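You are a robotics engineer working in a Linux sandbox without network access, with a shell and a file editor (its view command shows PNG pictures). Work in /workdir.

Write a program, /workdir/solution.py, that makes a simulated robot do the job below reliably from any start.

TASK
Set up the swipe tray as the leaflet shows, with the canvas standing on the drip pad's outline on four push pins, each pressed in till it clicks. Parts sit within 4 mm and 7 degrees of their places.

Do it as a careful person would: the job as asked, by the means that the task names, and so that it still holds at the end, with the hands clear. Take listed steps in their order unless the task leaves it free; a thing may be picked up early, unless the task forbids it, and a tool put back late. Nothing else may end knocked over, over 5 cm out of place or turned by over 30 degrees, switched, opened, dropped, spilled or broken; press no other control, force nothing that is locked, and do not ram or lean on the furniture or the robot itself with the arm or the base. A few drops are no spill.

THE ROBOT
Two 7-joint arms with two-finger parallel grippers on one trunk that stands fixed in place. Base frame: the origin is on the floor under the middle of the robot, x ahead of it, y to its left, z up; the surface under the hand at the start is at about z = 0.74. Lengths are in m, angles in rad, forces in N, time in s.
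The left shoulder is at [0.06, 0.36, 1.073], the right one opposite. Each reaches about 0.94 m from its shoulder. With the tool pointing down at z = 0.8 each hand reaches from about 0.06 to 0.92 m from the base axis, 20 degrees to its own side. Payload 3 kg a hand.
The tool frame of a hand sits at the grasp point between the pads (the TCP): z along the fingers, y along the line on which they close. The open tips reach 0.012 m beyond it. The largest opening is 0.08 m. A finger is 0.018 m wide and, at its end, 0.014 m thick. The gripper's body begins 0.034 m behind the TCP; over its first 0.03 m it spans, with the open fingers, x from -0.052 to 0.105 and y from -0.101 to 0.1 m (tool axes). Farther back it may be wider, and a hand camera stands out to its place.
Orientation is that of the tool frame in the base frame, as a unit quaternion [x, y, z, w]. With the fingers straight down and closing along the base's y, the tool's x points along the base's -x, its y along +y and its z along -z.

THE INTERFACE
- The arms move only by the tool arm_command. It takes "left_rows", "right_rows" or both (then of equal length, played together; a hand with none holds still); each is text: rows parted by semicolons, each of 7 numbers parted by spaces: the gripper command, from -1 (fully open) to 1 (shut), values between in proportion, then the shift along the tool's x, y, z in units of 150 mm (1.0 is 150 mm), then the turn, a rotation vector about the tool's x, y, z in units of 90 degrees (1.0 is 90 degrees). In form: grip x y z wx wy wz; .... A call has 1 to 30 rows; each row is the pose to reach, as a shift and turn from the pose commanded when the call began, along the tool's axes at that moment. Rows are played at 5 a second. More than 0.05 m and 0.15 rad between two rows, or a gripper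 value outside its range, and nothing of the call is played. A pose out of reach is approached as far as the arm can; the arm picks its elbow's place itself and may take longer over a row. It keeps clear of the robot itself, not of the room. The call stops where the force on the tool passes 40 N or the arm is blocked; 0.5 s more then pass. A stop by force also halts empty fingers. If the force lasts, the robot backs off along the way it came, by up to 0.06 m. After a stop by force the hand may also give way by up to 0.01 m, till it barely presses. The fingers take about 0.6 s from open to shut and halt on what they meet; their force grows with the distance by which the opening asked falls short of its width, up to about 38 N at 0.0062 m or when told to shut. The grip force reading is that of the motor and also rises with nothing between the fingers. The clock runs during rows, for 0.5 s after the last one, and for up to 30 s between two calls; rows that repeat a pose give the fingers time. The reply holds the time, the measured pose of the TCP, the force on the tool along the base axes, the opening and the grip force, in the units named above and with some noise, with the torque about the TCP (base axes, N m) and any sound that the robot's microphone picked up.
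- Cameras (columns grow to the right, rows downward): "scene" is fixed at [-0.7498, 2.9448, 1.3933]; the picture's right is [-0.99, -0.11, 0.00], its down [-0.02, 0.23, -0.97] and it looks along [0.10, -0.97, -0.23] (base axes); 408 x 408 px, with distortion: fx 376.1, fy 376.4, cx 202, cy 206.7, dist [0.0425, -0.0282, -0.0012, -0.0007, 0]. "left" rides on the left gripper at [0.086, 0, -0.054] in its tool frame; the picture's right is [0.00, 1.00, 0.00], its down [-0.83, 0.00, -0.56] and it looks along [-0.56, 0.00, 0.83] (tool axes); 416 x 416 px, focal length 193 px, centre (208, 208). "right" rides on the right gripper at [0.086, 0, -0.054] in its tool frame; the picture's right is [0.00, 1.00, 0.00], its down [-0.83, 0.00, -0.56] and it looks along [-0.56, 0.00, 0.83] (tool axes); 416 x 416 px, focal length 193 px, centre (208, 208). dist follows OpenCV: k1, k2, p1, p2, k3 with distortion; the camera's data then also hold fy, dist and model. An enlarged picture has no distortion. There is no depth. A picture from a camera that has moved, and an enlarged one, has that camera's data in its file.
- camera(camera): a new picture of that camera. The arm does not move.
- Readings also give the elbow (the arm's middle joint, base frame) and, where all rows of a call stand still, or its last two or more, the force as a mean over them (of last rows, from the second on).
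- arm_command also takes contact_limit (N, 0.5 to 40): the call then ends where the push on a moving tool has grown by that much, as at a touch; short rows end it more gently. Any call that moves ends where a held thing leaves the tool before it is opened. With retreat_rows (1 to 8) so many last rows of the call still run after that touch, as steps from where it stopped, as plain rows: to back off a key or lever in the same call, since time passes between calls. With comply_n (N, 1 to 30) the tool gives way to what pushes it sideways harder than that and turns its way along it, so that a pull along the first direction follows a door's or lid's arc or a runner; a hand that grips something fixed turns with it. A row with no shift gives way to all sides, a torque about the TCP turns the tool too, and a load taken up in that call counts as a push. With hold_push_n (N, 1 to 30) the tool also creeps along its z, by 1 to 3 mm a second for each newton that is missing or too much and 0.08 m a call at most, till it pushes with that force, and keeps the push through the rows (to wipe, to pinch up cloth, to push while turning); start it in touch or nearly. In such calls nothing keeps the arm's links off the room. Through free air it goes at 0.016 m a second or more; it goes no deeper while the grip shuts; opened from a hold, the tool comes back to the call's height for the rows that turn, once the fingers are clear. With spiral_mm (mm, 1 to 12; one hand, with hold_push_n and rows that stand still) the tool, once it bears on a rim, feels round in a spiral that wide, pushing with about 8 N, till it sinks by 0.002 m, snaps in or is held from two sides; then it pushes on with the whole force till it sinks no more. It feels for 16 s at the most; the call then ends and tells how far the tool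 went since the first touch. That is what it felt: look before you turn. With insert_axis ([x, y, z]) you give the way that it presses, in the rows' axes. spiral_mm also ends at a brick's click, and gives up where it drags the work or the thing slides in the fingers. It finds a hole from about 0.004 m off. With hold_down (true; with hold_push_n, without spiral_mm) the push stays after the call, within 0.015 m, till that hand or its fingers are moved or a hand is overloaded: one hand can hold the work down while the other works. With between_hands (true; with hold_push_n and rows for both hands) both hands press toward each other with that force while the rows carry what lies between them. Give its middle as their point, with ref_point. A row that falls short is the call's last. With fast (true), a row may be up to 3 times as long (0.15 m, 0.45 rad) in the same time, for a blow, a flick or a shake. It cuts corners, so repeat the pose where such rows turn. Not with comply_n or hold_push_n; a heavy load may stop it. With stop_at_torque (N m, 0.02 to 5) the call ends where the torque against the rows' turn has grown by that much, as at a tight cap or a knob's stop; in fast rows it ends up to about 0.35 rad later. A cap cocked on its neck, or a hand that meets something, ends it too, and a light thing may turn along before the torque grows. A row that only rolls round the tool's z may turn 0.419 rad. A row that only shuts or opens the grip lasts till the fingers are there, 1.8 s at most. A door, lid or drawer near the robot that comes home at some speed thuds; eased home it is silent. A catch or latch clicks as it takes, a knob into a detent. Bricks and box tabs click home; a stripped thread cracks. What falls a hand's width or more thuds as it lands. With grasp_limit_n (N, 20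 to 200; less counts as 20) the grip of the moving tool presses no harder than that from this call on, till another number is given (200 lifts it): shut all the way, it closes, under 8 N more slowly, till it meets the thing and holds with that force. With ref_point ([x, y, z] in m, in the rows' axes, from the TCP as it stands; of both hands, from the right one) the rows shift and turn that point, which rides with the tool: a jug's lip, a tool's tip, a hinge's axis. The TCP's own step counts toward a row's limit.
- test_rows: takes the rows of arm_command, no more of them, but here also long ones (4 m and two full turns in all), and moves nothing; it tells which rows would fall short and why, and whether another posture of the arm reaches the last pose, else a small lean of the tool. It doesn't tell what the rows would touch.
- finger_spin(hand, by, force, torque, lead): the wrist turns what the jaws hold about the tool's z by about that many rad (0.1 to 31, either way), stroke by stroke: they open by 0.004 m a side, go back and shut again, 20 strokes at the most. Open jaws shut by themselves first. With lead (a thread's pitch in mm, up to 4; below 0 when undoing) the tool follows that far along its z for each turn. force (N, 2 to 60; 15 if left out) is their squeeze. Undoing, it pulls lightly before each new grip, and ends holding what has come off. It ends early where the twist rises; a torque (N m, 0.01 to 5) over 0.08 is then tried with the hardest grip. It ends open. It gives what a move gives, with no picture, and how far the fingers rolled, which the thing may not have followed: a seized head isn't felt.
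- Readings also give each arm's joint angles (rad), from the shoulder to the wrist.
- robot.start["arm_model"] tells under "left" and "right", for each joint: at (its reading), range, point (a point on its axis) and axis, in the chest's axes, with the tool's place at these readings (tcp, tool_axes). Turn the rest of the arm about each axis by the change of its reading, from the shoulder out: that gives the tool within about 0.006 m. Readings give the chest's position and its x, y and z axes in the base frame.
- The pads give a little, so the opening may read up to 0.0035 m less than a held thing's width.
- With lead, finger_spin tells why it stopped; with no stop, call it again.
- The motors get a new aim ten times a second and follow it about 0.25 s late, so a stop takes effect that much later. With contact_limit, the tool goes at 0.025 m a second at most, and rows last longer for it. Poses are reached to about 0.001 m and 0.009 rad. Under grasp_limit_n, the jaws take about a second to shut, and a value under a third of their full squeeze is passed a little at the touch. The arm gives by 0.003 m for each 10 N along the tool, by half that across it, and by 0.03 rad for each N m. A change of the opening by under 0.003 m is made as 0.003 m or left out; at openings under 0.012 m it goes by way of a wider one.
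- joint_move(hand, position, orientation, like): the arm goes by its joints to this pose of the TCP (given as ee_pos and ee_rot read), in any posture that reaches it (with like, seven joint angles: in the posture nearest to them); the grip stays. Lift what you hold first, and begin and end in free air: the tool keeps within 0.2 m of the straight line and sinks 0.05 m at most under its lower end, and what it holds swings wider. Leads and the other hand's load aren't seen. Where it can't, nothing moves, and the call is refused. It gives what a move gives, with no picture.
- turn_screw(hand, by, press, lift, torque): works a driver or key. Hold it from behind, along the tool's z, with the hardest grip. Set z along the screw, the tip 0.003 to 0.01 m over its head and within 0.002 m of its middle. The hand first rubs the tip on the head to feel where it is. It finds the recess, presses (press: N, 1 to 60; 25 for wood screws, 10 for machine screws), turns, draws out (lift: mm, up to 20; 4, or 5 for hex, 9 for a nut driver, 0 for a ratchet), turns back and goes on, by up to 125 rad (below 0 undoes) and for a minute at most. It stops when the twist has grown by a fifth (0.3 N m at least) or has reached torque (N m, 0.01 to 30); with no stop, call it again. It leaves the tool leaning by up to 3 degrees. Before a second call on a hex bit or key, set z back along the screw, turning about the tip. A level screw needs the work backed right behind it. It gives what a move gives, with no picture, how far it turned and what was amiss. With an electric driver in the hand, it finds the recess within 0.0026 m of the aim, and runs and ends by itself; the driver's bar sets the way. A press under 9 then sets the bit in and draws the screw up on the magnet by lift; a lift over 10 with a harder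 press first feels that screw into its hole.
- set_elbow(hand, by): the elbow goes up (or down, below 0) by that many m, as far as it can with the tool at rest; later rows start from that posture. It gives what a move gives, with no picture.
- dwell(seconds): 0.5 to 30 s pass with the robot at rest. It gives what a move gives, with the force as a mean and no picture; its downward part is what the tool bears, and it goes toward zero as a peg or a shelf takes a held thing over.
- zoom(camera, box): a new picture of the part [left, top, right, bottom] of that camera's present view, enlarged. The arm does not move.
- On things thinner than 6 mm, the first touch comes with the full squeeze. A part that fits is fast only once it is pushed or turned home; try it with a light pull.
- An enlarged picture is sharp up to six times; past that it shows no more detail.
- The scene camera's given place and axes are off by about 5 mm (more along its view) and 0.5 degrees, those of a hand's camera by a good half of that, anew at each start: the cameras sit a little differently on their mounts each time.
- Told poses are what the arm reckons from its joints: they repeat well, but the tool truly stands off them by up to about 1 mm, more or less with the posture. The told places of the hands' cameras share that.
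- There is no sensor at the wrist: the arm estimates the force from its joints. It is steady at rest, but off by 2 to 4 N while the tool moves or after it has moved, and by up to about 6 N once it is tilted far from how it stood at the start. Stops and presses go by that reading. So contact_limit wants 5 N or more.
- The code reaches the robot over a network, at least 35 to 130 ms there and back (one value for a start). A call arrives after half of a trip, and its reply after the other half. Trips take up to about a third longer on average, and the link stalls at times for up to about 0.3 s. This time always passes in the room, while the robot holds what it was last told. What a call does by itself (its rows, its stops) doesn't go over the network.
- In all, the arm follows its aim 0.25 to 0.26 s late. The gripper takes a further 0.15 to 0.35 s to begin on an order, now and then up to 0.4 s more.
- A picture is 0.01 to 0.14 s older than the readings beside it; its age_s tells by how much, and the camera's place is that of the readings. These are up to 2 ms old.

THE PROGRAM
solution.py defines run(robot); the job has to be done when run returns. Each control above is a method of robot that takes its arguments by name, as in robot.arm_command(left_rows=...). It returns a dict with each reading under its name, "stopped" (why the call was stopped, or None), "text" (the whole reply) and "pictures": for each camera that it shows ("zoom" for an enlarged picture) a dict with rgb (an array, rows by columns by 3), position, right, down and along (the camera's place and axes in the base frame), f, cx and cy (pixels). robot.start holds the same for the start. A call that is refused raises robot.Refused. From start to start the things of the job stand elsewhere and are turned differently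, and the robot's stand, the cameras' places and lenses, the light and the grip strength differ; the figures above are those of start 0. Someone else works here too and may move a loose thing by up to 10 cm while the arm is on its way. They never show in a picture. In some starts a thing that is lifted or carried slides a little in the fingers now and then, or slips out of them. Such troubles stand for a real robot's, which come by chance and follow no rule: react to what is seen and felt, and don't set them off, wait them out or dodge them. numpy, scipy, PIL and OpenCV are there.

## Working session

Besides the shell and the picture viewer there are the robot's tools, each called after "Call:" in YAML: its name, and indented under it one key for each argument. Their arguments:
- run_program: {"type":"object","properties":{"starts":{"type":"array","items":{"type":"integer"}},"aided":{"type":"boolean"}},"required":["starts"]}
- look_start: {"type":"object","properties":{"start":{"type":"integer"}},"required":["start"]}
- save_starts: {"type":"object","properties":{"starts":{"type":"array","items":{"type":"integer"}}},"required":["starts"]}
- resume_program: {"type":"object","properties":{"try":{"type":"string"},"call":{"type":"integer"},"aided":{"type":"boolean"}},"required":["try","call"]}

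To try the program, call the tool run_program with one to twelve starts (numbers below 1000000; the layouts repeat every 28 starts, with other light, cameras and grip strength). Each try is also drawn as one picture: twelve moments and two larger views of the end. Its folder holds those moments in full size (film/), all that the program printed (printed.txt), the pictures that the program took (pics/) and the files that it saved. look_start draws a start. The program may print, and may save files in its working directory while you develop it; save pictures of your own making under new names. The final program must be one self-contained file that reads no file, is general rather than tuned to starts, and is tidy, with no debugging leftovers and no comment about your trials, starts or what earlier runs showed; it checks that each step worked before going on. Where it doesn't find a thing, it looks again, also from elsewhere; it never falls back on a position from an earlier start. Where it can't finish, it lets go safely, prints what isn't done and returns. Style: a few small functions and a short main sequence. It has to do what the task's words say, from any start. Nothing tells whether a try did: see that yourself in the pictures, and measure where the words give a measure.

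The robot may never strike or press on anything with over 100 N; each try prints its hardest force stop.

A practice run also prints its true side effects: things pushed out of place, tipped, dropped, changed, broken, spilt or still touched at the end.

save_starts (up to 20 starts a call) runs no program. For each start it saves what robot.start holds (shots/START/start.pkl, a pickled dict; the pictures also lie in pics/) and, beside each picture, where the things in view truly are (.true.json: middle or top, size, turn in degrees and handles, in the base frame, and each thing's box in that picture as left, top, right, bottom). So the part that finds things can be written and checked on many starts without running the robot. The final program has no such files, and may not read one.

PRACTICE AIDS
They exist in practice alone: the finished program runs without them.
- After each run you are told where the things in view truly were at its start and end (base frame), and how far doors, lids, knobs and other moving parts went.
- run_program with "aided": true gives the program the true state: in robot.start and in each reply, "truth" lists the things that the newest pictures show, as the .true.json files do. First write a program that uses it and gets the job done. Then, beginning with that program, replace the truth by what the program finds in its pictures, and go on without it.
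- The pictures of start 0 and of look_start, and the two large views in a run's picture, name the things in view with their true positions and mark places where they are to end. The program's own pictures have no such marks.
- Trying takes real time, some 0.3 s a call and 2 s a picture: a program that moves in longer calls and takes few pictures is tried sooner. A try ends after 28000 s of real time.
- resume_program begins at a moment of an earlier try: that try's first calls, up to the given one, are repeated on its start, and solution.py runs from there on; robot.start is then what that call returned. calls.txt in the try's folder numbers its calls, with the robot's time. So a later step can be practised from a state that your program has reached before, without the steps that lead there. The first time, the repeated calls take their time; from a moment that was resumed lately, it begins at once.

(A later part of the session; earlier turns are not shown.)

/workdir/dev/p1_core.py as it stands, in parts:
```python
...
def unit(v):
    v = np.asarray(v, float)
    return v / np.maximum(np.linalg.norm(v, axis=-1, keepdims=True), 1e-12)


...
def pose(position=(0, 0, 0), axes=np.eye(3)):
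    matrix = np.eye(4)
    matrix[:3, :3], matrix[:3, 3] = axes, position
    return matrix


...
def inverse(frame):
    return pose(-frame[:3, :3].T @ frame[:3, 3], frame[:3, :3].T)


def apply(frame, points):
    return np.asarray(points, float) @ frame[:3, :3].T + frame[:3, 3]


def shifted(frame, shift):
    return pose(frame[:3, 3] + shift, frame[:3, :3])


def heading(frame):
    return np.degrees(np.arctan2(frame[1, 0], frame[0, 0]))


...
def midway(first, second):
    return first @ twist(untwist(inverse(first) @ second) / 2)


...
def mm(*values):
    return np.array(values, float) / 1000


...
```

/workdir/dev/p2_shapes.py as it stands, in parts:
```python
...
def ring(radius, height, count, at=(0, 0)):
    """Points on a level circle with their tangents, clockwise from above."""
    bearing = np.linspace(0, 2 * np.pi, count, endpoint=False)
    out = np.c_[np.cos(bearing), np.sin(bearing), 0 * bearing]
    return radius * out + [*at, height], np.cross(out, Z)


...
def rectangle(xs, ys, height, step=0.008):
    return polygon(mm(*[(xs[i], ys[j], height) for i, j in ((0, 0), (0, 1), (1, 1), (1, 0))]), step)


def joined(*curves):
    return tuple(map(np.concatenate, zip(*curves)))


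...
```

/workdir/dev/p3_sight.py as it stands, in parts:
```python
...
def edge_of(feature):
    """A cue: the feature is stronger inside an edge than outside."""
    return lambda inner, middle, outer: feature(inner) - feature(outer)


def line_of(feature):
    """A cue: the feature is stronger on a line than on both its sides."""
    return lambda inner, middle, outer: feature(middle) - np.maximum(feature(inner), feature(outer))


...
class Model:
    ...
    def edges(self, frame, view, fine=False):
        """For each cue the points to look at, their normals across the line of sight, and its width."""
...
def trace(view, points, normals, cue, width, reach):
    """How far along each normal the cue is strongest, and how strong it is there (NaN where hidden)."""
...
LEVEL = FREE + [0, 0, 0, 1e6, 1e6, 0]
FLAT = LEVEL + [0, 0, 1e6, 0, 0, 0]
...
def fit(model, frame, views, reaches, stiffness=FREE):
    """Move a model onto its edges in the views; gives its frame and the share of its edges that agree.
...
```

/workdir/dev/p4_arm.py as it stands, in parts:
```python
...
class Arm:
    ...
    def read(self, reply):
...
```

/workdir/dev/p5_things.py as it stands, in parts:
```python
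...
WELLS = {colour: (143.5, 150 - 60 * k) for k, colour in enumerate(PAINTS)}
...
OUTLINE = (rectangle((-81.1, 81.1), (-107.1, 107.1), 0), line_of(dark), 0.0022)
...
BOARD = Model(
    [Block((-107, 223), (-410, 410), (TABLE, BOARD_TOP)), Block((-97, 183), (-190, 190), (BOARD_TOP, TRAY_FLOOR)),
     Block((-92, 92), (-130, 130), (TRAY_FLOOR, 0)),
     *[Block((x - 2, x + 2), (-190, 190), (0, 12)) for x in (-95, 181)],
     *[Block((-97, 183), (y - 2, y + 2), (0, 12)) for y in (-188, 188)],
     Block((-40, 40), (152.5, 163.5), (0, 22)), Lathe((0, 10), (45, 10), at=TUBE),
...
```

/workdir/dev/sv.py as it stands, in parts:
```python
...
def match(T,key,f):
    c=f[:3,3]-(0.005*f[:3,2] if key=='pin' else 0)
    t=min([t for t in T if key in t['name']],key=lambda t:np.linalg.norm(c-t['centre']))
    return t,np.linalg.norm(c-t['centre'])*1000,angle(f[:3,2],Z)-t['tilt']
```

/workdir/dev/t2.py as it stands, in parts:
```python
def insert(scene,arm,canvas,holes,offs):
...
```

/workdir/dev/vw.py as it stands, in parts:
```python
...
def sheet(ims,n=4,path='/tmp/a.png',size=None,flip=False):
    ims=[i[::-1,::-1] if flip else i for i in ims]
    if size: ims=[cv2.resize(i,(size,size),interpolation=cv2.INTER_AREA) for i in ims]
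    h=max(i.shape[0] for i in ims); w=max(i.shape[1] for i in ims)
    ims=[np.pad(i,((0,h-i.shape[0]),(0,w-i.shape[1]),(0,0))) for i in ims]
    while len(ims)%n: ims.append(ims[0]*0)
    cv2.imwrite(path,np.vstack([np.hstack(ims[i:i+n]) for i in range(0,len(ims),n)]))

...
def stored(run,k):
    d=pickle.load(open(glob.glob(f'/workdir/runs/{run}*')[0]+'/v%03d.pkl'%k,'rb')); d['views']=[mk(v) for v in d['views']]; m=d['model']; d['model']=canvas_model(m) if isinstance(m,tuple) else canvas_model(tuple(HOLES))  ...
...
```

```bash
cd /workdir && ls runs | tail -30; for r in runs/03[12]*; do echo $r; grep -h "board anew\|outline\| cal " $r/log.txt | cut -c1-150 | head -14; done | head -150
```

```text
026_start5
026_start6
026_start8
026_start9
027_start10
027_start11
027_start12
027_start14
027_start15
027_start16
028_start10
029_start10
030_start10
030_start17
030_start18
030_start19
030_start20
030_start21
031_start22
031_start23
031_start24
031_start25
031_start26
031_start27
032_start13
032_start38
032_start78
032_start79
032_start80
032_start82
runs/031_start22
c15 cal [0.3, -2.2, -2.1, -6.1, 3.8, -3.8] [576.9 65.0 753.3 | tilt 0.0 dir -44.3 yaw 0.2] 0.2281 #3
c24 cal [1.9, -1.0, -3.0, -4.5, 5.2, 5.4] [576.7 65.4 753.2 | tilt 0.0 dir -56.4 yaw 0.0] 0.1777 #4
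c371 outline [576.8 64.9 752.4 | tilt 0.0 dir -56.1 yaw 0.2] 0.7771 [0.0, -0.3, -0.9] #76
c382 outline [576.8 65.1 751.6 | tilt 0.0 dir -51.6 yaw 0.2] 0.7452 [-0.1, -0.1, -1.6] #78
c389 board anew [577.3 65.3 752.0 | tilt 0.0 dir -82.3 yaw 0.1] 0.6441 [0.4, -0.1, -1.2] #80
c415 board anew [577.6 65.4 752.3 | tilt 0.0 dir -88.3 yaw 0.0] 0.5885 [0.9, 0.1, 0.3] #84
c499 board anew [577.3 65.4 752.0 | tilt 0.0 dir -92.7 yaw 0.1] 0.5912 [0.8, -0.1, -0.3] #101
c535 board anew [577.4 65.2 752.1 | tilt 0.0 dir -96.6 yaw 0.1] 0.5737 [0.9, -0.2, 0.2] #108
c598 board anew [577.3 65.3 751.8 | tilt 0.0 dir -101.2 yaw 0.1] 0.5727 [0.4, 0.0, -0.3] #119
c670 board anew [577.2 65.3 752.2 | tilt 0.0 dir -101.8 yaw 0.0] 0.5675 [0.2, 0.1, 0.4] #134
c719 board anew [577.0 65.6 751.8 | tilt 0.0 dir -103.6 yaw 0.1] 0.5832 [0.1, 0.0, -0.3] #143
c803 board anew [577.1 65.4 752.0 | tilt 0.0 dir -104.3 yaw 0.1] 0.5776 [0.6, 0.2, 0.1] #159
runs/031_start23
c14 cal [-1.0, -2.1, -0.4, 0.7, 6.2, -10.2] [377.5 65.1 753.1 | tilt 0.0 dir -112.4 yaw 0.3] 0.1172 #3
c25 cal [-1.0, -2.5, 2.2, -2.1, 3.1, 2.1] [377.1 65.3 753.2 | tilt 0.0 dir -130.3 yaw -0.2] 0.1767 #4
c398 outline [377.2 64.4 751.7 | tilt 0.0 dir -129.8 yaw 0.3] 0.7272 [-0.1, -0.8, -1.4] #76
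c409 outline [377.7 64.5 752.4 | tilt 0.0 dir -104.5 yaw 0.3] 0.7943 [0.5, -0.7, -0.7] #78
c416 board anew [378.0 65.7 752.0 | tilt 0.0 dir -106.5 yaw 0.0] 0.5903 [1.6, -0.2, -1.2] #80
c467 board anew [378.0 65.7 752.1 | tilt 0.0 dir -103.9 yaw -0.1] 0.613 [1.6, -0.3, 0.1] #89
c575 board anew [379.3 65.2 750.8 | tilt 0.0 dir -101.5 yaw -0.1] 0.673 [3.3, -0.5, -1.3] #109
c628 board anew [378.2 65.7 751.6 | tilt 0.0 dir -100.2 yaw 0.1] 0.6061 [2.0, -0.6, 0.8] #119
c658 board anew [379.5 65.3 751.1 | tilt 0.0 dir -98.6 yaw 0.0] 0.7334 [4.0, -0.5, -0.5] #124
c684 board anew [379.7 65.7 750.7 | tilt 0.0 dir -97.6 yaw 0.1] 0.7304 [4.2, -0.3, -0.3] #129
c755 board anew [379.5 66.0 750.2 | tilt 0.0 dir -97.4 yaw -0.0] 0.7238 [3.3, 0.2, -0.5] #140
c805 board anew [378.5 65.3 752.5 | tilt 0.0 dir -95.9 yaw 0.1] 0.693 [1.2, -0.6, 2.3] #148
c894 board anew [378.2 65.6 752.0 | tilt 0.0 dir -92.3 yaw 0.1] 0.7099 [1.1, -0.5, -0.5] #165
c946 board anew [378.4 65.3 752.0 | tilt 0.0 dir -90.5 yaw 0.1] 0.7084 [1.4, -0.1, -0.1] #174
runs/031_start24
c16 cal [1.1, -1.3, 3.5, -6.3, 4.9, 4.8] [527.0 -84.5 753.6 | tilt 0.0 dir 69.8 yaw 0.2] 0.2167 #3
c25 cal [1.7, 1.6, -0.9, 0.9, 0.6, 0.3] [526.3 -85.4 752.7 | tilt 0.0 dir 60.7 yaw -0.0] 0.06328 #4
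c282 board anew [527.2 -85.4 751.5 | tilt 0.0 dir 45.6 yaw 0.1] 0.6579 [-0.1, -0.6, -1.7] #54
c400 outline [527.0 -85.4 752.5 | tilt 0.0 dir 39.3 yaw 0.2] 0.7792 [-0.2, -0.1, 1.0] #77
c411 outline [527.1 -85.2 751.9 | tilt 0.0 dir 40.5 yaw 0.1] 0.7035 [-0.1, 0.2, 0.4] #79
c418 board anew [527.0 -85.4 751.6 | tilt 0.0 dir 51.7 yaw 0.1] 0.6628 [-0.1, -0.6, 0.1] #81
c469 board anew [527.3 -85.7 751.3 | tilt 0.0 dir 51.2 yaw -0.0] 0.623 [-0.0, -1.1, -0.3] #90
c643 board anew [527.8 -85.6 751.0 | tilt 0.0 dir 47.8 yaw 0.1] 0.713 [0.6, -0.6, -0.2] #123
c699 board anew [528.8 -85.8 749.9 | tilt 0.0 dir 46.4 yaw 0.1] 0.781 [1.3, -1.1, -1.2] #130
c729 board anew [528.6 -85.7 749.6 | tilt 0.0 dir 51.5 yaw 0.1] 0.7705 [1.3, -1.0, -0.3] #135
c801 board anew [528.9 -85.7 749.3 | tilt 0.0 dir 59.4 yaw 0.1] 0.7726 [0.9, -1.1, -0.3] #145
c873 board anew [528.7 -85.7 749.6 | tilt 0.0 dir 70.2 yaw 0.1] 0.7624 [1.1, -1.0, 0.3] #155
c945 board anew [528.8 -85.6 749.5 | tilt 0.0 dir 79.1 yaw 0.1] 0.763 [0.8, -0.7, -0.1] #165
c1017 board anew [528.9 -85.7 749.7 | tilt 0.0 dir 87.2 yaw 0.1] 0.7619 [1.4, -0.8, 0.2] #175
runs/031_start25
c14 cal [2.0, 0.3, 7.7, 2.3, 6.9, -7.0] [477.3 -35.0 752.8 | tilt 0.0 dir -163.1 yaw 0.3] 0.0831 #3
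c23 cal [3.0, -0.8, 3.2, -4.0, -0.7, -6.7] [477.4 -35.2 752.7 | tilt 0.0 dir -142.6 yaw 0.1] 0.1804 #4
c383 outline [477.4 -35.8 752.2 | tilt 0.0 dir -148.6 yaw 0.4] 0.8224 [0.0, -0.7, -0.6] #74
c394 outline [477.6 -36.0 752.2 | tilt 0.0 dir -147.5 yaw 0.4] 0.7737 [0.3, -0.9, -0.5] #76
c401 board anew [477.8 -35.8 751.7 | tilt 0.0 dir -126.8 yaw 0.2] 0.6439 [-0.0, -0.3, -1.1] #78
c454 board anew [477.7 -36.0 751.7 | tilt 0.0 dir -120.9 yaw 0.2] 0.6766 [0.4, -0.5, 0.1] #87
c613 board anew [478.8 -35.9 751.2 | tilt 0.0 dir -114.4 yaw 0.2] 0.714 [0.6, -0.4, -0.5] #119
c697 board anew [479.6 -35.8 750.3 | tilt 0.0 dir -108.1 yaw 0.3] 0.7673 [1.5, -0.5, -0.9] #128
c791 board anew [479.6 -35.5 750.1 | tilt 0.0 dir -106.4 yaw 0.3] 0.7763 [1.7, -0.7, -0.2] #141
c894 board anew [479.8 -35.7 750.3 | tilt 0.0 dir -104.8 yaw 0.3] 0.7868 [2.9, -0.4, 0.1] #162
c940 board anew [478.3 -35.7 751.8 | tilt 0.0 dir -103.9 yaw 0.3] 0.7432 [1.1, -0.9, 1.5] #171
c1004 board anew [479.5 -35.6 750.8 | tilt 0.0 dir -101.5 yaw 0.3] 0.7649 [1.4, -0.8, -1.1] #181
c1036 board anew [479.5 -35.6 750.3 | tilt 0.0 dir -101.4 yaw 0.3] 0.7662 [1.8, -0.7, -0.5] #186
c1068 board anew [479.2 -35.6 750.7 | tilt 0.0 dir -100.7 yaw 0.3] 0.7498 [2.8, -0.5, 0.5] #191
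runs/031_start26
c13 cal [-1.7, 0.6, 2.6, -7.6, 1.0, 4.8] [477.3 -35.0 753.1 | tilt 0.0 dir 85.7 yaw -0.1] 0.1726 #3
c22 cal [-1.5, -0.8, 4.0, -3.0, -2.1, -0.2] [479.6 -35.9 751.9 | tilt 0.0 dir 171.3 yaw -0.1] 0.1445 #4
c73 board anew [478.8 -35.3 753.2 | tilt 0.0 dir 147.3 yaw -0.0] 0.714 [0.4, -0.0, 0.7] #14
c283 board anew [479.2 -35.5 752.8 | tilt 0.0 dir 128.6 yaw -0.1] 0.6905 [1.2, -0.4, -0.4] #57
c298 board anew [479.0 -35.6 752.9 | tilt 0.0 dir 122.2 yaw -0.0] 0.7144 [0.4, -0.7, 0.2] #59
c467 outline [477.5 -35.4 752.3 | tilt 0.0 dir 125.6 yaw -0.1] 0.7874 [-1.5, 0.2, -0.7] #92
c478 outline [477.7 -35.9 753.1 | tilt 0.0 dir 119.6 yaw -0.2] 0.7661 [-1.3, -0.3, 0.1] #94
c489 outline [477.6 -35.6 752.7 | tilt 0.0 dir 128.4 yaw -0.0] 0.716 [-1.4, 0.0, -0.2] #96
c496 board anew [479.3 -36.1 752.4 | tilt 0.0 dir 127.6 yaw -0.1] 0.6406 [0.9, -1.2, -0.5] #98
c522 board anew [479.2 -36.0 752.7 | tilt 0.0 dir 135.0 yaw -0.1] 0.6432 [1.4, -0.9, 0.3] #102
c585 board anew [479.2 -35.8 752.9 | tilt 0.0 dir 138.5 yaw -0.1] 0.6747 [1.4, -0.1, 0.2] #114
c664 board anew [479.3 -35.9 753.0 | tilt 0.0 dir 136.3 yaw -0.1] 0.6895 [1.8, -0.7, 0.0] #128
c702 board anew [478.9 -36.0 752.4 | tilt 0.0 dir 132.1 yaw -0.1] 0.7098 [0.7, 0.2, -0.6] #134
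c779 board anew [479.6 -36.0 752.2 | tilt 0.0 dir 132.5 yaw -0.1] 0.6654 [1.7, -0.7, -0.2] #148
runs/031_start27
c15 cal [-0.5, 0.3, -0.1, 0.5, 8.8, -2.3] [476.9 -85.3 753.8 | tilt 0.0 dir 57.8 yaw 0.4] 0.1975 #3
c24 cal [1.9, -0.3, -0.3, -1.5, -8.6, 5.0] [476.6 -85.7 752.7 | tilt 0.0 dir 77.8 yaw -0.3] 0.09115 #4
c368 outline [476.9 -86.3 752.6 | tilt 0.0 dir 72.9 yaw 0.4] 0.7514 [0.2, -0.8, -0.7] #73
c379 outline [477.1 -86.4 752.6 | tilt 0.0 dir 63.4 yaw 0.4] 0.6987 [0.3, -0.9, -0.6] #75
c386 board anew [477.9 -85.6 751.1 | tilt 0.0 dir 61.6 yaw -0.1] 0.6025 [-0.0, -0.9, -2.1] #77
c437 board anew [478.1 -85.8 751.2 | tilt 0.0 dir 45.3 yaw -0.2] 0.5978 [1.2, -1.3, 0.1] #86
c531 board anew [478.5 -85.6 751.4 | tilt 0.0 dir -10.2 yaw -0.2] 0.6334 [1.8, -1.0, 0.2] #103
c624 board anew [478.5 -85.8 751.4 | tilt 0.0 dir -51.7 yaw -0.2] 0.6514 [1.2, -0.6, -0.0] #121
c704 board anew [479.0 -85.9 750.8 | tilt 0.0 dir -54.9 yaw 0.1] 0.6793 [1.9, -1.5, -0.6] #136
c735 board anew [479.6 -85.9 750.3 | tilt 0.0 dir -51.0 yaw 0.1] 0.7223 [2.9, -0.4, -0.5] #141
c766 board anew [479.4 -86.3 750.4 | tilt 0.0 dir -44.6 yaw 0.2] 0.6849 [3.0, -2.0, 0.1] #146
c842 board anew [479.3 -85.9 750.9 | tilt 0.0 dir -21.5 yaw 0.1] 0.683 [3.9, -1.1, 0.6] #160
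c918 board anew [479.6 -85.9 750.5 | tilt 0.0 dir -35.4 yaw 0.2] 0.6923 [4.0, -1.9, -0.4] #174
c951 board anew [479.4 -85.8 750.8 | tilt 0.0 dir -51.7 yaw 0.1] 0.6734 [3.9, -0.8, 0.2] #179
runs/032_start13
c14 cal [0.5, 0.7, -3.7, -0.4, 0.2, -4.8] [426.3 -35.3 753.0 | tilt 0.0 dir 50.4 yaw -0.0] 0.1773 #3
c23 cal [2.0, -1.2, 3.8, 0.3, 3.1, 1.6] [427.4 -36.1 753.3 | tilt 0.0 dir 46.3 yaw -0.3] 0.1364 #4
c332 outline [425.7 -36.2 751.7 | tilt 0.0 dir 46.0 yaw -0.1] 0.7587 [-1.2, -0.5, -1.4] #67
c343 outline [426.1 -36.3 751.7 | tilt 0.0 dir 45.7 yaw -0.0] 0.7295 [-0.7, -0.6, -1.5] #69
c354 outline [426.1 -36.1 752.1 | tilt 0.0 dir 43.1 yaw -0.0] 0.6878 [-0.7, -0.4, -1.0] #71
c361 board anew [426.9 -35.6 751.3 | tilt 0.0 dir 43.3 yaw -0.2] 0.6458 [1.2, 0.3, -1.8] #73
c387 board anew [427.6 -35.9 751.8 | tilt 0.0 dir 60.7 yaw -0.1] 0.6426 [0.9, -1.0, 0.5] #77
c450 board anew [427.3 -36.1 751.7 | tilt 0.0 dir 53.7 yaw -0.2] 0.6884 [0.8, 0.0, -0.0] #88
c503 board anew [427.5 -35.9 751.9 | tilt 0.0 dir 37.4 yaw -0.2] 0.6686 [1.2, -0.0, 0.1] #98
c530 board anew [427.4 -36.0 751.5 | tilt 0.0 dir 61.1 yaw -0.3] 0.705 [0.9, 0.0, -0.3] #103
c676 board anew [422.1 -35.8 757.2 | tilt 0.0 dir 85.1 yaw -0.1] 0.6096 [-1.5, 0.9, 5.6] #131
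c762 board anew [422.1 -35.7 757.9 | tilt 0.0 dir 27.8 yaw -0.2] 0.5595 [-2.9, -0.4, 0.7] #140
c862 board anew [422.3 -36.7 757.8 | tilt 0.0 dir 30.5 yaw -0.2] 0.5345 [-2.8, 0.1, -0.1] #149
c966 board anew [418.6 -51.3 761.9 | tilt 0.0 dir 40.5 yaw -0.2] 0.3717 [-4.3, -6.1, 4.0] #159
runs/032_start38
c13 cal [2.6, -0.2, -0.3, -9.3, 5.2, -8.4] [527.3 16.5 752.8 | tilt 0.0 dir -92.3 yaw 0.2] 0.1691 #3
c22 cal [1.8, 0.4, -2.5, 10.3, -3.4, -0.9] [527.2 15.8 753.5 | tilt 0.0 dir -82.9 yaw 0.0] 0.1758 #4
c107 board anew [527.8 16.1 752.5 | tilt 0.0 dir -87.8 yaw 0.1] 0.6805 [-0.1, -1.2, -0.7] #22
c344 outline [527.4 16.3 751.8 | tilt 0.0 dir -87.2 yaw 0.4] 0.8021 [-0.4, 0.2, -0.7] #67
c355 outline [527.6 16.5 752.0 | tilt 0.0 dir -87.4 yaw 0.3] 0.7593 [-0.1, 0.4, -0.5] #69
c362 board anew [527.9 16.8 752.3 | tilt 0.0 dir -94.5 yaw 0.2] 0.6294 [0.5, -1.5, -0.1] #71
c388 board anew [527.7 16.8 752.0 | tilt 0.0 dir -97.0 yaw 0.2] 0.6309 [0.0, -1.2, -0.3] #75
c419 board anew [527.8 16.7 752.2 | tilt 0.0 dir -100.5 yaw 0.2] 0.63 [0.0, -1.0, 0.2] #80
c467 board anew [527.8 16.7 751.7 | tilt 0.0 dir -100.9 yaw 0.3] 0.6241 [0.0, -1.1, -0.5] #89
c577 board anew [529.2 16.6 750.2 | tilt 0.0 dir -101.6 yaw 0.0] 0.6745 [1.4, -1.2, -1.5] #110
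c634 board anew [529.2 16.6 750.5 | tilt 0.0 dir -101.5 yaw -0.0] 0.7013 [1.7, -1.0, 0.3] #120
c794 board anew [525.6 16.5 754.9 | tilt 0.0 dir -101.3 yaw 0.2] 0.5574 [-2.4, -0.8, 4.4] #152
c829 board anew [526.1 16.5 754.2 | tilt 0.0 dir -99.6 yaw 0.2] 0.573 [-1.7, -1.1, -0.6] #158
c889 board anew [525.7 16.2 754.6 | tilt 0.0 dir -99.8 yaw 0.2] 0.54 [-1.6, -2.2, 0.3] #168
runs/032_start78
c14 cal [-2.2, -0.3, 0.5, -3.1, 0.4, -0.7] [576.9 64.8 753.3 | tilt 0.0 dir -65.1 yaw -0.1] 0.2026 #3
c23 cal [0.9, -0.0, -1.8, 3.3, -1.5, -4.7] [576.1 64.6 752.4 | tilt 0.0 dir 32.1 yaw -0.1] 0.2586 #4
c370 outline [577.1 64.7 752.4 | tilt 0.0 dir 4.7 yaw -0.1] 0.8036 [0.6, 0.0, -0.5] #78
c381 outline [577.1 64.6 752.3 | tilt 0.0 dir 21.0 yaw -0.1] 0.7228 [0.6, -0.1, -0.5] #80
c388 board anew [577.7 64.2 750.4 | tilt 0.0 dir 62.8 yaw -0.1] 0.6271 [0.5, -1.0, -2.5] #82
c414 board anew [577.7 64.3 750.5 | tilt 0.0 dir 75.1 yaw 0.1] 0.6465 [0.9, -0.6, 0.1] #86
c634 board anew [577.5 64.8 750.8 | tilt 0.0 dir 74.8 yaw 0.0] 0.6652 [0.3, -0.2, 0.4] #131
c775 board anew [578.9 64.6 748.8 | tilt 0.0 dir 73.1 yaw -0.0] 0.7908 [2.3, -0.4, -2.0] #159
c865 board anew [579.0 64.5 749.0 | tilt 0.0 dir 73.9 yaw 0.0] 0.7853 [2.8, -0.3, 0.2] #172
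c960 board anew [578.5 65.3 749.3 | tilt 0.0 dir 74.5 yaw 0.0] 0.7862 [1.8, -0.5, 0.2] #187
c976 board anew [578.7 65.4 749.2 | tilt 0.0 dir 75.1 yaw 0.1] 0.7798 [1.7, -0.6, -0.0] #190
c986 board anew [579.7 65.3 748.2 | tilt 0.0 dir 70.9 yaw 0.0] 0.7744 [1.5, -0.9, -1.1] #192
c996 board anew [578.7 65.5 749.1 | tilt 0.0 dir 72.9 yaw 0.0] 0.7785 [2.3, 0.0, 0.9] #194
c1012 board anew [578.8 65.4 749.1 | tilt 0.0 dir 73.1 yaw 0.0] 0.7784 [2.4, -0.4, -0.0] #197
runs/032_start79
c16 cal [-0.9, -1.4, 0.2, 1.9, -2.2, 0.3] [376.9 65.4 753.1 | tilt 0.0 dir 39.6 yaw 0.2] 0.1424 #3
c27 cal [1.4, -0.8, 5.3, -2.1, 1.0, -3.6] [377.2 64.9 753.2 | tilt 0.0 dir -122.9 yaw 0.0] 0.0733 #4
c382 outline [377.0 64.8 752.0 | tilt 0.0 dir -155.0 yaw 0.2] 0.7582 [-0.0, -0.4, -1.2] #79
c393 outline [376.9 65.1 752.0 | tilt 0.0 dir 10.3 yaw 0.2] 0.7986 [-0.2, -0.1, -1.2] #81
c400 board anew [377.6 65.0 752.0 | tilt 0.0 dir -115.1 yaw 0.1] 0.6798 [0.7, -1.3, -1.2] #83
c426 board anew [377.5 65.2 752.1 | tilt 0.0 dir -108.0 yaw 0.2] 0.6608 [0.8, -0.5, 0.1] #87
c514 board anew [377.3 65.3 751.7 | tilt 0.0 dir -118.7 yaw 0.1] 0.7209 [0.3, -1.0, -0.3] #103
c596 board anew [377.7 65.2 751.9 | tilt 0.0 dir -115.3 yaw 0.1] 0.7248 [0.6, -1.0, 0.2] #118
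c675 board anew [378.0 65.2 751.7 | tilt 0.0 dir -105.5 yaw 0.2] 0.7695 [1.3, -0.8, -0.2] #133
c733 board anew [378.4 65.3 750.9 | tilt 0.0 dir -102.1 yaw 0.1] 0.7631 [1.2, -0.7, -0.8] #143
c769 outline [377.1 65.0 752.2 | tilt 0.0 dir -103.9 yaw 0.2] 0.9188 [-1.3, -0.3, 1.3] #151
c776 board anew [377.7 65.2 751.8 | tilt 0.0 dir -100.6 yaw 0.2] 0.7732 [1.4, -0.7, 1.0] #153
runs/032_start80
c14 cal [0.2, 0.7, -0.1, -5.2, -4.0, -0.2] [526.9 -85.8 753.1 | tilt 0.0 dir 60.0 yaw -0.1] 0.1465 #3
c23 cal [0.6, 2.4, 2.6, -1.7, -4.8, 7.3] [526.2 -85.3 753.2 | tilt 0.0 dir 32.0 yaw -0.1] 0.1076 #4
c384 outline [526.8 -85.9 752.4 | tilt 0.0 dir 52.5 yaw -0.1] 0.8211 [0.3, -0.3, -0.8] #80
```

```bash
cd /workdir && python3 - <<'E'
from dev.st import *
for run,k in (('032_start78',82),('032_start78',159),('032_start13',131),('031_start24',145),('032_start79',153),('031_start26',14)):
    d=stored(run,k)
    t=[t for t in d['truth'][0] if 'tray' in t['name'] or 'pad' in t['name'] or 'board' in t['name']] if d['truth'] else None
    print(run,k,d['args'][:3],[(x['name'],x['centre'],x.get('turn')) for x in t])
E
```

```text
032_start78 82 ['board anew', '[577.7 64.2 750.4 | tilt 0.0 dir 62.8 yaw -0.1]', '0.6271'] [('swipe tray', [0.62, 0.065, 0.773], None), ('swipe board', [0.635, 0.065, 0.767], None), ('swipe tray leaflet', [0.94, -0.004, 0.873], None)]
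032_start78 159 ['board anew', '[578.9 64.6 748.8 | tilt 0.0 dir 73.1 yaw -0.0]', '0.7908'] [('swipe tray', [0.621, 0.065, 0.773], None), ('swipe board', [0.635, 0.065, 0.767], None), ('swipe tray leaflet', [0.94, -0.004, 0.873], None)]
032_start13 131 ['board anew', '[422.1 -35.8 757.2 | tilt 0.0 dir 85.1 yaw -0.1]', '0.6096'] [('swipe tray', [0.47, -0.035, 0.773], None), ('swipe board', [0.485, -0.035, 0.767], None), ('swipe tray leaflet', [0.788, -0.085, 0.873], None)]
031_start24 145 ['board anew', '[528.9 -85.7 749.3 | tilt 0.0 dir 59.4 yaw 0.1]', '0.7726'] [('swipe tray', [0.57, -0.085, 0.773], None), ('swipe board', [0.585, -0.085, 0.767], None), ('swipe tray leaflet', [0.88, -0.046, 0.873], None)]
032_start79 153 ['board anew', '[377.7 65.2 751.8 | tilt 0.0 dir -100.6 yaw 0.2]', '0.7732'] [('swipe tray', [0.42, 0.065, 0.773], None), ('swipe board', [0.435, 0.065, 0.767], None), ('swipe tray leaflet', [0.766, 0.065, 0.873], None)]
031_start26 14 ['board anew', '[478.8 -35.3 753.2 | tilt 0.0 dir 147.3 yaw -0.0]', '0.714'] [('swipe tray', [0.52, -0.035, 0.773], None), ('swipe board', [0.535, -0.035, 0.767], None), ('swipe tray leaflet', [0.847, -0.012, 0.873], None)]
```

```bash
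cd /workdir && python3 - <<'E'
from dev.st import *
ims=[]
for run,k,P in (('032_start78',82,(577,65,753)),('032_start78',159,(577.5,65,753))):
    d=stored(run,k)
    f=pose(mm(*P))
    for v in d['views']:
        im=big(v,BOARD,f,2)
        m=cv2.resize(v.free,None,fx=2,fy=2,interpolation=cv2.INTER_NEAREST)
        im[m==0]=(im[m==0]*0.6).astype(np.uint8)
        ims.append(im[::-1,::-1].copy())
        for p,n,c,w in BOARD.edges(f,v):
            o,s=trace(v,p,n,c,w,0.004)
            ok=~np.isnan(s)&(s>0.15)
            print(run,k,len(p),(~np.isnan(s)).sum(),ok.sum(),np.round(np.percentile(o[ok],[10,30,50,70,90])*1000,1) if ok.any() else '')
sheet(ims,2)
E
```

```text
032_start78 82 92 17 17 [-0.8 -0.8 -0.8 -0.8 -0.7]
032_start78 82 110 45 45 [-2.3 -2.2 -1.9 -0.7 -0.5]
032_start78 82 142 39 39 [-0.7 -0.5 -0.3 -0.1  0.1]
032_start78 82 96 90 67 [-0.7 -0.4 -0.   0.2  0.5]
032_start78 82 92 18 18 [0.8 0.9 1.1 1.3 1.5]
032_start78 82 110 45 45 [-2.5 -2.1 -1.3  0.8  1.2]
032_start78 82 142 51 51 [-3.1 -1.9 -1.3 -1.1 -0.3]
032_start78 82 96 91 83 [-2.5 -1.9 -0.3  1.2  2. ]
032_start78 159 92 17 17 [-0.7 -0.7 -0.7 -0.6 -0.6]
032_start78 159 110 45 45 [-2.2 -2.  -1.8 -0.5 -0.3]
032_start78 159 142 53 53 [-1.2 -0.9 -0.6 -0.4  0.2]
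032_start78 159 96 1 1 [0.9 0.9 0.9 0.9 0.9]
032_start78 159 92 18 18 [0.2 0.3 0.3 0.4 0.4]
032_start78 159 110 46 46 [-1.9 -1.7 -1.6 -0.   0.1]
032_start78 159 142 48 48 [-2.7 -2.4 -2.3 -2.1  0.6]
032_start78 159 96 0 0 
```

View /tmp/a.png

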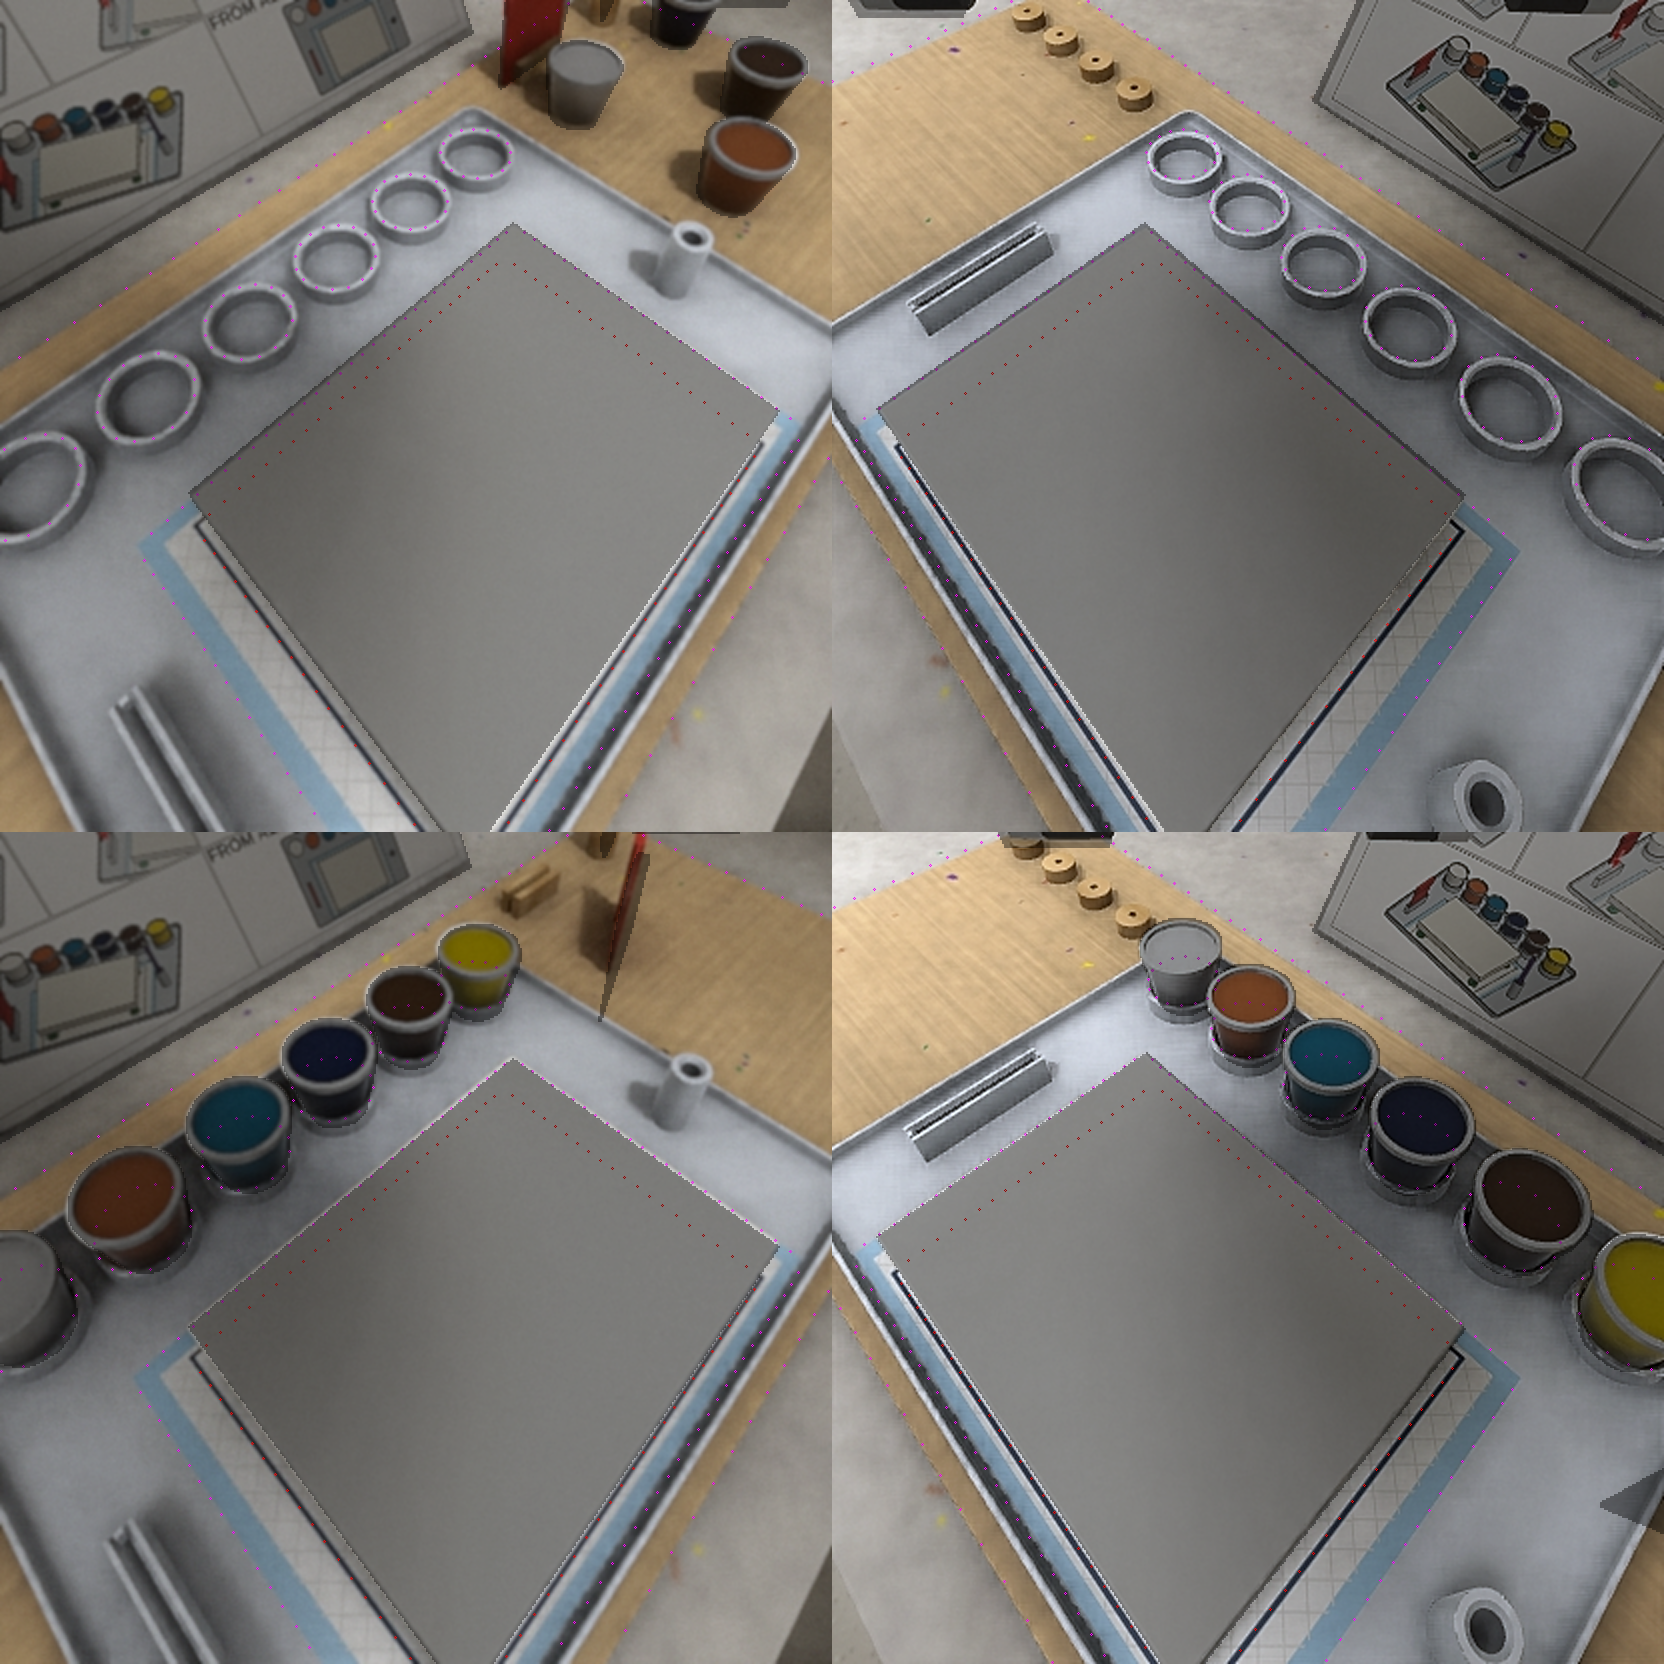

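```bash
cd /workdir && cat > /tmp/bd.py <<'E'
from dev.st import *
import re
def boards(kinds=('board anew','outline'),runs='runs/0[23]*'):
    for r in sorted(glob.glob(runs)):
        name=os.path.basename(r)
        if int(name[:3])<24 or not os.path.exists(r+'/log.txt'): continue
        for l in open(r+'/log.txt'):
            m=re.match(r'c\d+ (board anew|outline|board) \[.*#(\d+)$',l.strip())
            if m and m.group(1) in kinds and os.path.exists(r+'/v%03d.pkl'%int(m.group(2))):
                d=stored(name,int(m.group(2)))
                if not d['truth']: continue
                t=[t for t in d['truth'][0] if t['name']=='swipe board']
                if not t: continue
                c=np.array(t[0]['centre'])
                yield name,int(m.group(2)),m.group(1),d,pose((c[0]-0.058,c[1],0.753))
E
python3 - <<'E'
import sys; sys.path.insert(0,'/workdir')
exec(open('/tmp/bd.py').read())
import collections
R=collections.defaultdict(list); n=0
for name,k,kind,d,f in boards():
    if abs(heading(d['frame']))>0.6 or np.linalg.norm(d['frame'][:3,3]-f[:3,3])>0.012: continue
    n+=1
    for v in d['views']:
        for i,(p,nn,c,w) in enumerate(BOARD.edges(f,v)):
            o,s=trace(v,p,nn,c,w,0.004)
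            ok=~np.isnan(s)&(s>0.2)
            q=apply(inverse(f),p)
            if i==3:
                rad=np.array([x-min((mm(*w_,14) for w_ in WELLS.values()),key=lambda c:np.linalg.norm(c-x)) for x in q]); out=unit(rad)
                side=np.round(np.degrees(np.arctan2(out[:,1],out[:,0]))/90).astype(int)%4
            else:
                hi,lo=q.max(0),q.min(0)
                side=np.select([q[:,0]>hi[0]-1e-5,q[:,1]>hi[1]-1e-5,q[:,0]<lo[0]+1e-5],[0,1,2],3)
                out=np.array([X,Y,-X,-Y])[side]
            g=(nn*out).sum(1)
            for sd in range(4):
                m=ok&(side==sd)
                if m.sum()>4:
                    facing=np.mean(((v.eye-p[m])*out[m]).sum(1))>0
                    R[kind,i,sd,facing].append((np.median(o[m]/g[m])*1000,np.mean(nn[m,2]/g[m])))
print(n)
for key in sorted(R):
    a=np.array(R[key]); print(key,len(a),np.round(np.percentile(a[:,0],[10,50,90]),1),'zslope',np.round(np.median(a[:,1]),2))
E
```

```text
397
('board anew', 0, 0, np.False_) 18 [-0.6 -0.1  0.7] zslope 0.43
('board anew', 0, 1, np.False_) 91 [-1.4 -0.7  0.2] zslope 0.01
('board anew', 0, 1, np.True_) 113 [-1.3 -0.5  0. ] zslope -0.01
('board anew', 0, 2, np.False_) 112 [-1.  -0.4  0.2] zslope 0.07
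('board anew', 0, 2, np.True_) 6 [-0.9 -0.5 -0.1] zslope -0.08
('board anew', 0, 3, np.False_) 108 [-0.7  0.2  0.9] zslope 0.01
('board anew', 0, 3, np.True_) 35 [-0.6  0.3  1.4] zslope -0.0
('board anew', 1, 0, np.False_) 83 [-0.8  0.3  0.7] zslope 0.46
('board anew', 1, 1, np.False_) 225 [-1.2 -0.4  0.6] zslope 0.07
('board anew', 1, 1, np.True_) 3 [-1.2 -1.2 -0.3] zslope -0.07
('board anew', 1, 2, np.False_) 389 [-2.5 -2.   3.6] zslope 0.11
('board anew', 1, 2, np.True_) 5 [3.3 3.5 3.6] zslope -0.04
('board anew', 1, 3, np.False_) 227 [-0.9 -0.   0.9] zslope 0.07
('board anew', 1, 3, np.True_) 3 [-2.  -0.3  0.2] zslope -0.06
('board anew', 2, 0, np.False_) 394 [-1.9 -0.5  0.6] zslope 0.86
('board anew', 2, 1, np.False_) 192 [-4.6 -1.7  1.7] zslope 1.58
('board anew', 2, 2, np.False_) 389 [-1.2 -0.6  0. ] zslope 0.15
('board anew', 2, 2, np.True_) 2 [0.2 0.3 0.3] zslope -0.14
('board anew', 2, 3, np.False_) 152 [-2.9 -0.6  0.5] zslope 1.58
('board anew', 3, 0, np.False_) 174 [-2.2 -0.9 -0. ] zslope 0.59
('board anew', 3, 1, np.False_) 91 [-1.5 -0.2  1. ] zslope 0.26
('board anew', 3, 1, np.True_) 88 [-1.   0.2  1.5] zslope -0.21
('board anew', 3, 2, np.True_) 178 [-0.2  0.5  1.5] zslope -0.53
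('board anew', 3, 3, np.False_) 92 [-1.5 -0.5  0.6] zslope 0.32
('board anew', 3, 3, np.True_) 88 [-1.1 -0.2  0.9] zslope -0.21
('outline', 0, 0, np.False_) 15 [-0.8 -0.5  0.2] zslope 0.04
('outline', 0, 0, np.True_) 64 [-0.6 -0.1  0.7] zslope -0.2
('outline', 0, 1, np.False_) 116 [-1.  -0.3  0. ] zslope 0.17
('outline', 0, 1, np.True_) 54 [-1.1 -0.5 -0.1] zslope -0.05
('outline', 0, 2, np.False_) 100 [-0.8 -0.   0.6] zslope 0.56
('outline', 0, 2, np.True_) 106 [-0.7  0.1  0.3] zslope -0.14
('outline', 0, 3, np.False_) 31 [-0.4  0.4  1.1] zslope 0.41
('outline', 1, 0, np.False_) 122 [-0.6 -0.1  0.5] zslope 0.6
('outline', 1, 0, np.True_) 100 [-0.7 -0.4  0.4] zslope -0.16
('outline', 1, 1, np.False_) 344 [-1.1 -0.7  0. ] zslope 0.26
('outline', 1, 1, np.True_) 9 [-0.6 -0.5 -0.3] zslope -0.05
('outline', 1, 2, np.False_) 184 [-2.6 -1.9  3.6] zslope 0.6
('outline', 1, 2, np.True_) 118 [-1.6  3.8  3.9] zslope -0.1
('outline', 1, 3, np.False_) 304 [-0.5  0.3  1. ] zslope 0.71
('outline', 2, 0, np.False_) 205 [-1.5 -0.9  0.4] zslope 1.16
('outline', 2, 1, np.False_) 4 [-0.5  0.8  2.2] zslope 1.59
('outline', 2, 2, np.False_) 228 [-1.6 -0.3  0.9] zslope 0.65
('outline', 2, 2, np.True_) 103 [0.2 0.7 1. ] zslope -0.05
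('outline', 2, 3, np.False_) 53 [-2.7 -0.6  1.6] zslope 1.77
('outline', 3, 0, np.False_) 163 [-1.9 -1.4 -0.7] zslope 1.01
('outline', 3, 0, np.True_) 2 [-0.5 -0.4 -0.4] zslope -0.07
('outline', 3, 1, np.False_) 22 [-0.8  0.3  1.5] zslope 0.1
('outline', 3, 1, np.True_) 218 [-0.6  0.   0.8] zslope -0.35
('outline', 3, 2, np.True_) 245 [0.2 0.7 1.4] zslope -0.62
('outline', 3, 3, np.False_) 119 [-1.3 -0.   0.9] zslope 0.46
('outline', 3, 3, np.True_) 61 [-0.8  0.   0.9] zslope -0.18
```

```bash
cd /workdir && cat > /tmp/bd2.py <<'E'
import sys; sys.path.insert(0,'/workdir')
exec(open('/tmp/bd.py').read())
import copy
data=[(name,k,kind,d,f) for name,k,kind,d,f in boards() if abs(heading(d['frame']))<0.6 and np.linalg.norm(d['frame'][:3,3]-f[:3,3])<0.012]
def padmark(near):
    p,t=rectangle((-92.5, 92.5), (-129.7, 129.7), 0)
    keep=p[:,0]>-0.088
    return p[keep],t[keep]
B2=copy.copy(BOARD); B2.marks=[OUTLINE,(padmark(0),edge_of(bluish),0),BOARD.marks[2],(joined(*[ring(0.0229, 0.013, 16, mm(*well)) for well in WELLS.values()]), line_of(bright), 0.002)]
rng=np.random.default_rng(0)
starts=[shifted(f,mm(*rng.uniform(-3.5,3.5,2),rng.uniform(-.5,.5))) for *_,f in data]
for label,B,S in (('old level',BOARD,LEVEL),('old flat',BOARD,FLAT),('new level',B2,LEVEL),('new flat',B2,FLAT)):
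    for kind0 in ('board anew','outline'):
        E_=[]
        for (name,k,kind,d,f),s in zip(data,starts):
            if kind!=kind0: continue
            if kind=='outline': s=midway(s,f)
            g,a=fit(B,s,d['views'],(5,3,2,1.5) if kind!='outline' else (3,2,1.5),S)
            E_.append([*((g[:3,3]-f[:3,3])*1000),heading(g),a])
        E_=np.array(E_); print(label,kind0,len(E_)); print(np.round(np.percentile(E_,[0,5,50,95,100],axis=0).T,2).tolist())
E
python3 /tmp/bd2.py
```

```text
old level board anew 200
[[-5.17, -4.1, 0.7, 2.62, 3.88], [-3.32, -1.17, -0.45, 0.66, 1.15], [-4.78, -3.68, -1.28, 3.89, 5.84], [-0.31, -0.15, 0.03, 0.31, 0.53], [0.38, 0.51, 0.67, 0.8, 0.82]]
old level outline 197
[[-1.22, -0.68, -0.2, 0.62, 1.21], [-2.13, -1.09, -0.47, 0.2, 4.41], [-2.4, -1.37, -0.64, -0.13, 0.21], [-0.28, -0.09, 0.11, 0.4, 0.49], [0.13, 0.51, 0.6, 0.79, 0.9]]
old flat board anew 200
[[-1.95, -0.72, 0.38, 2.18, 3.44], [-4.28, -1.19, -0.46, 0.69, 1.16], [-0.49, -0.45, 0.02, 0.42, 0.5], [-0.33, -0.18, 0.04, 0.31, 0.51], [0.33, 0.54, 0.67, 0.76, 0.8]]
old flat outline 197
[[-1.26, -0.78, -0.21, 0.61, 1.1], [-2.11, -1.07, -0.46, 0.1, 4.7], [-0.25, -0.23, -0.0, 0.23, 0.25], [-0.29, -0.09, 0.11, 0.41, 0.49], [0.13, 0.51, 0.6, 0.77, 0.88]]
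new level board anew 200
[[-1.05, -0.31, 0.35, 1.99, 2.29], [-3.31, -1.28, -0.47, 0.74, 1.19], [-2.14, -1.84, -0.79, 0.08, 0.52], [-0.22, -0.14, 0.01, 0.3, 0.46], [0.48, 0.64, 0.79, 0.92, 0.94]]
new level outline 197
[[-1.25, -0.85, -0.24, 0.59, 1.16], [-2.08, -0.99, -0.45, 0.14, 4.0], [-1.61, -0.81, -0.12, 0.47, 0.65], [-0.28, -0.11, 0.09, 0.4, 0.47], [0.15, 0.52, 0.69, 0.85, 0.92]]
new flat board anew 200
[[-1.37, -0.65, 0.23, 1.97, 2.29], [-4.2, -1.24, -0.47, 0.72, 1.19], [-0.49, -0.45, 0.02, 0.42, 0.5], [-0.23, -0.14, 0.04, 0.31, 0.5], [0.42, 0.64, 0.77, 0.92, 0.94]]
new flat outline 197
[[-1.29, -0.9, -0.24, 0.6, 0.91], [-2.07, -1.06, -0.44, 0.17, 4.43], [-0.25, -0.23, -0.0, 0.23, 0.25], [-0.28, -0.11, 0.08, 0.39, 0.51], [0.14, 0.53, 0.69, 0.84, 0.92]]
```

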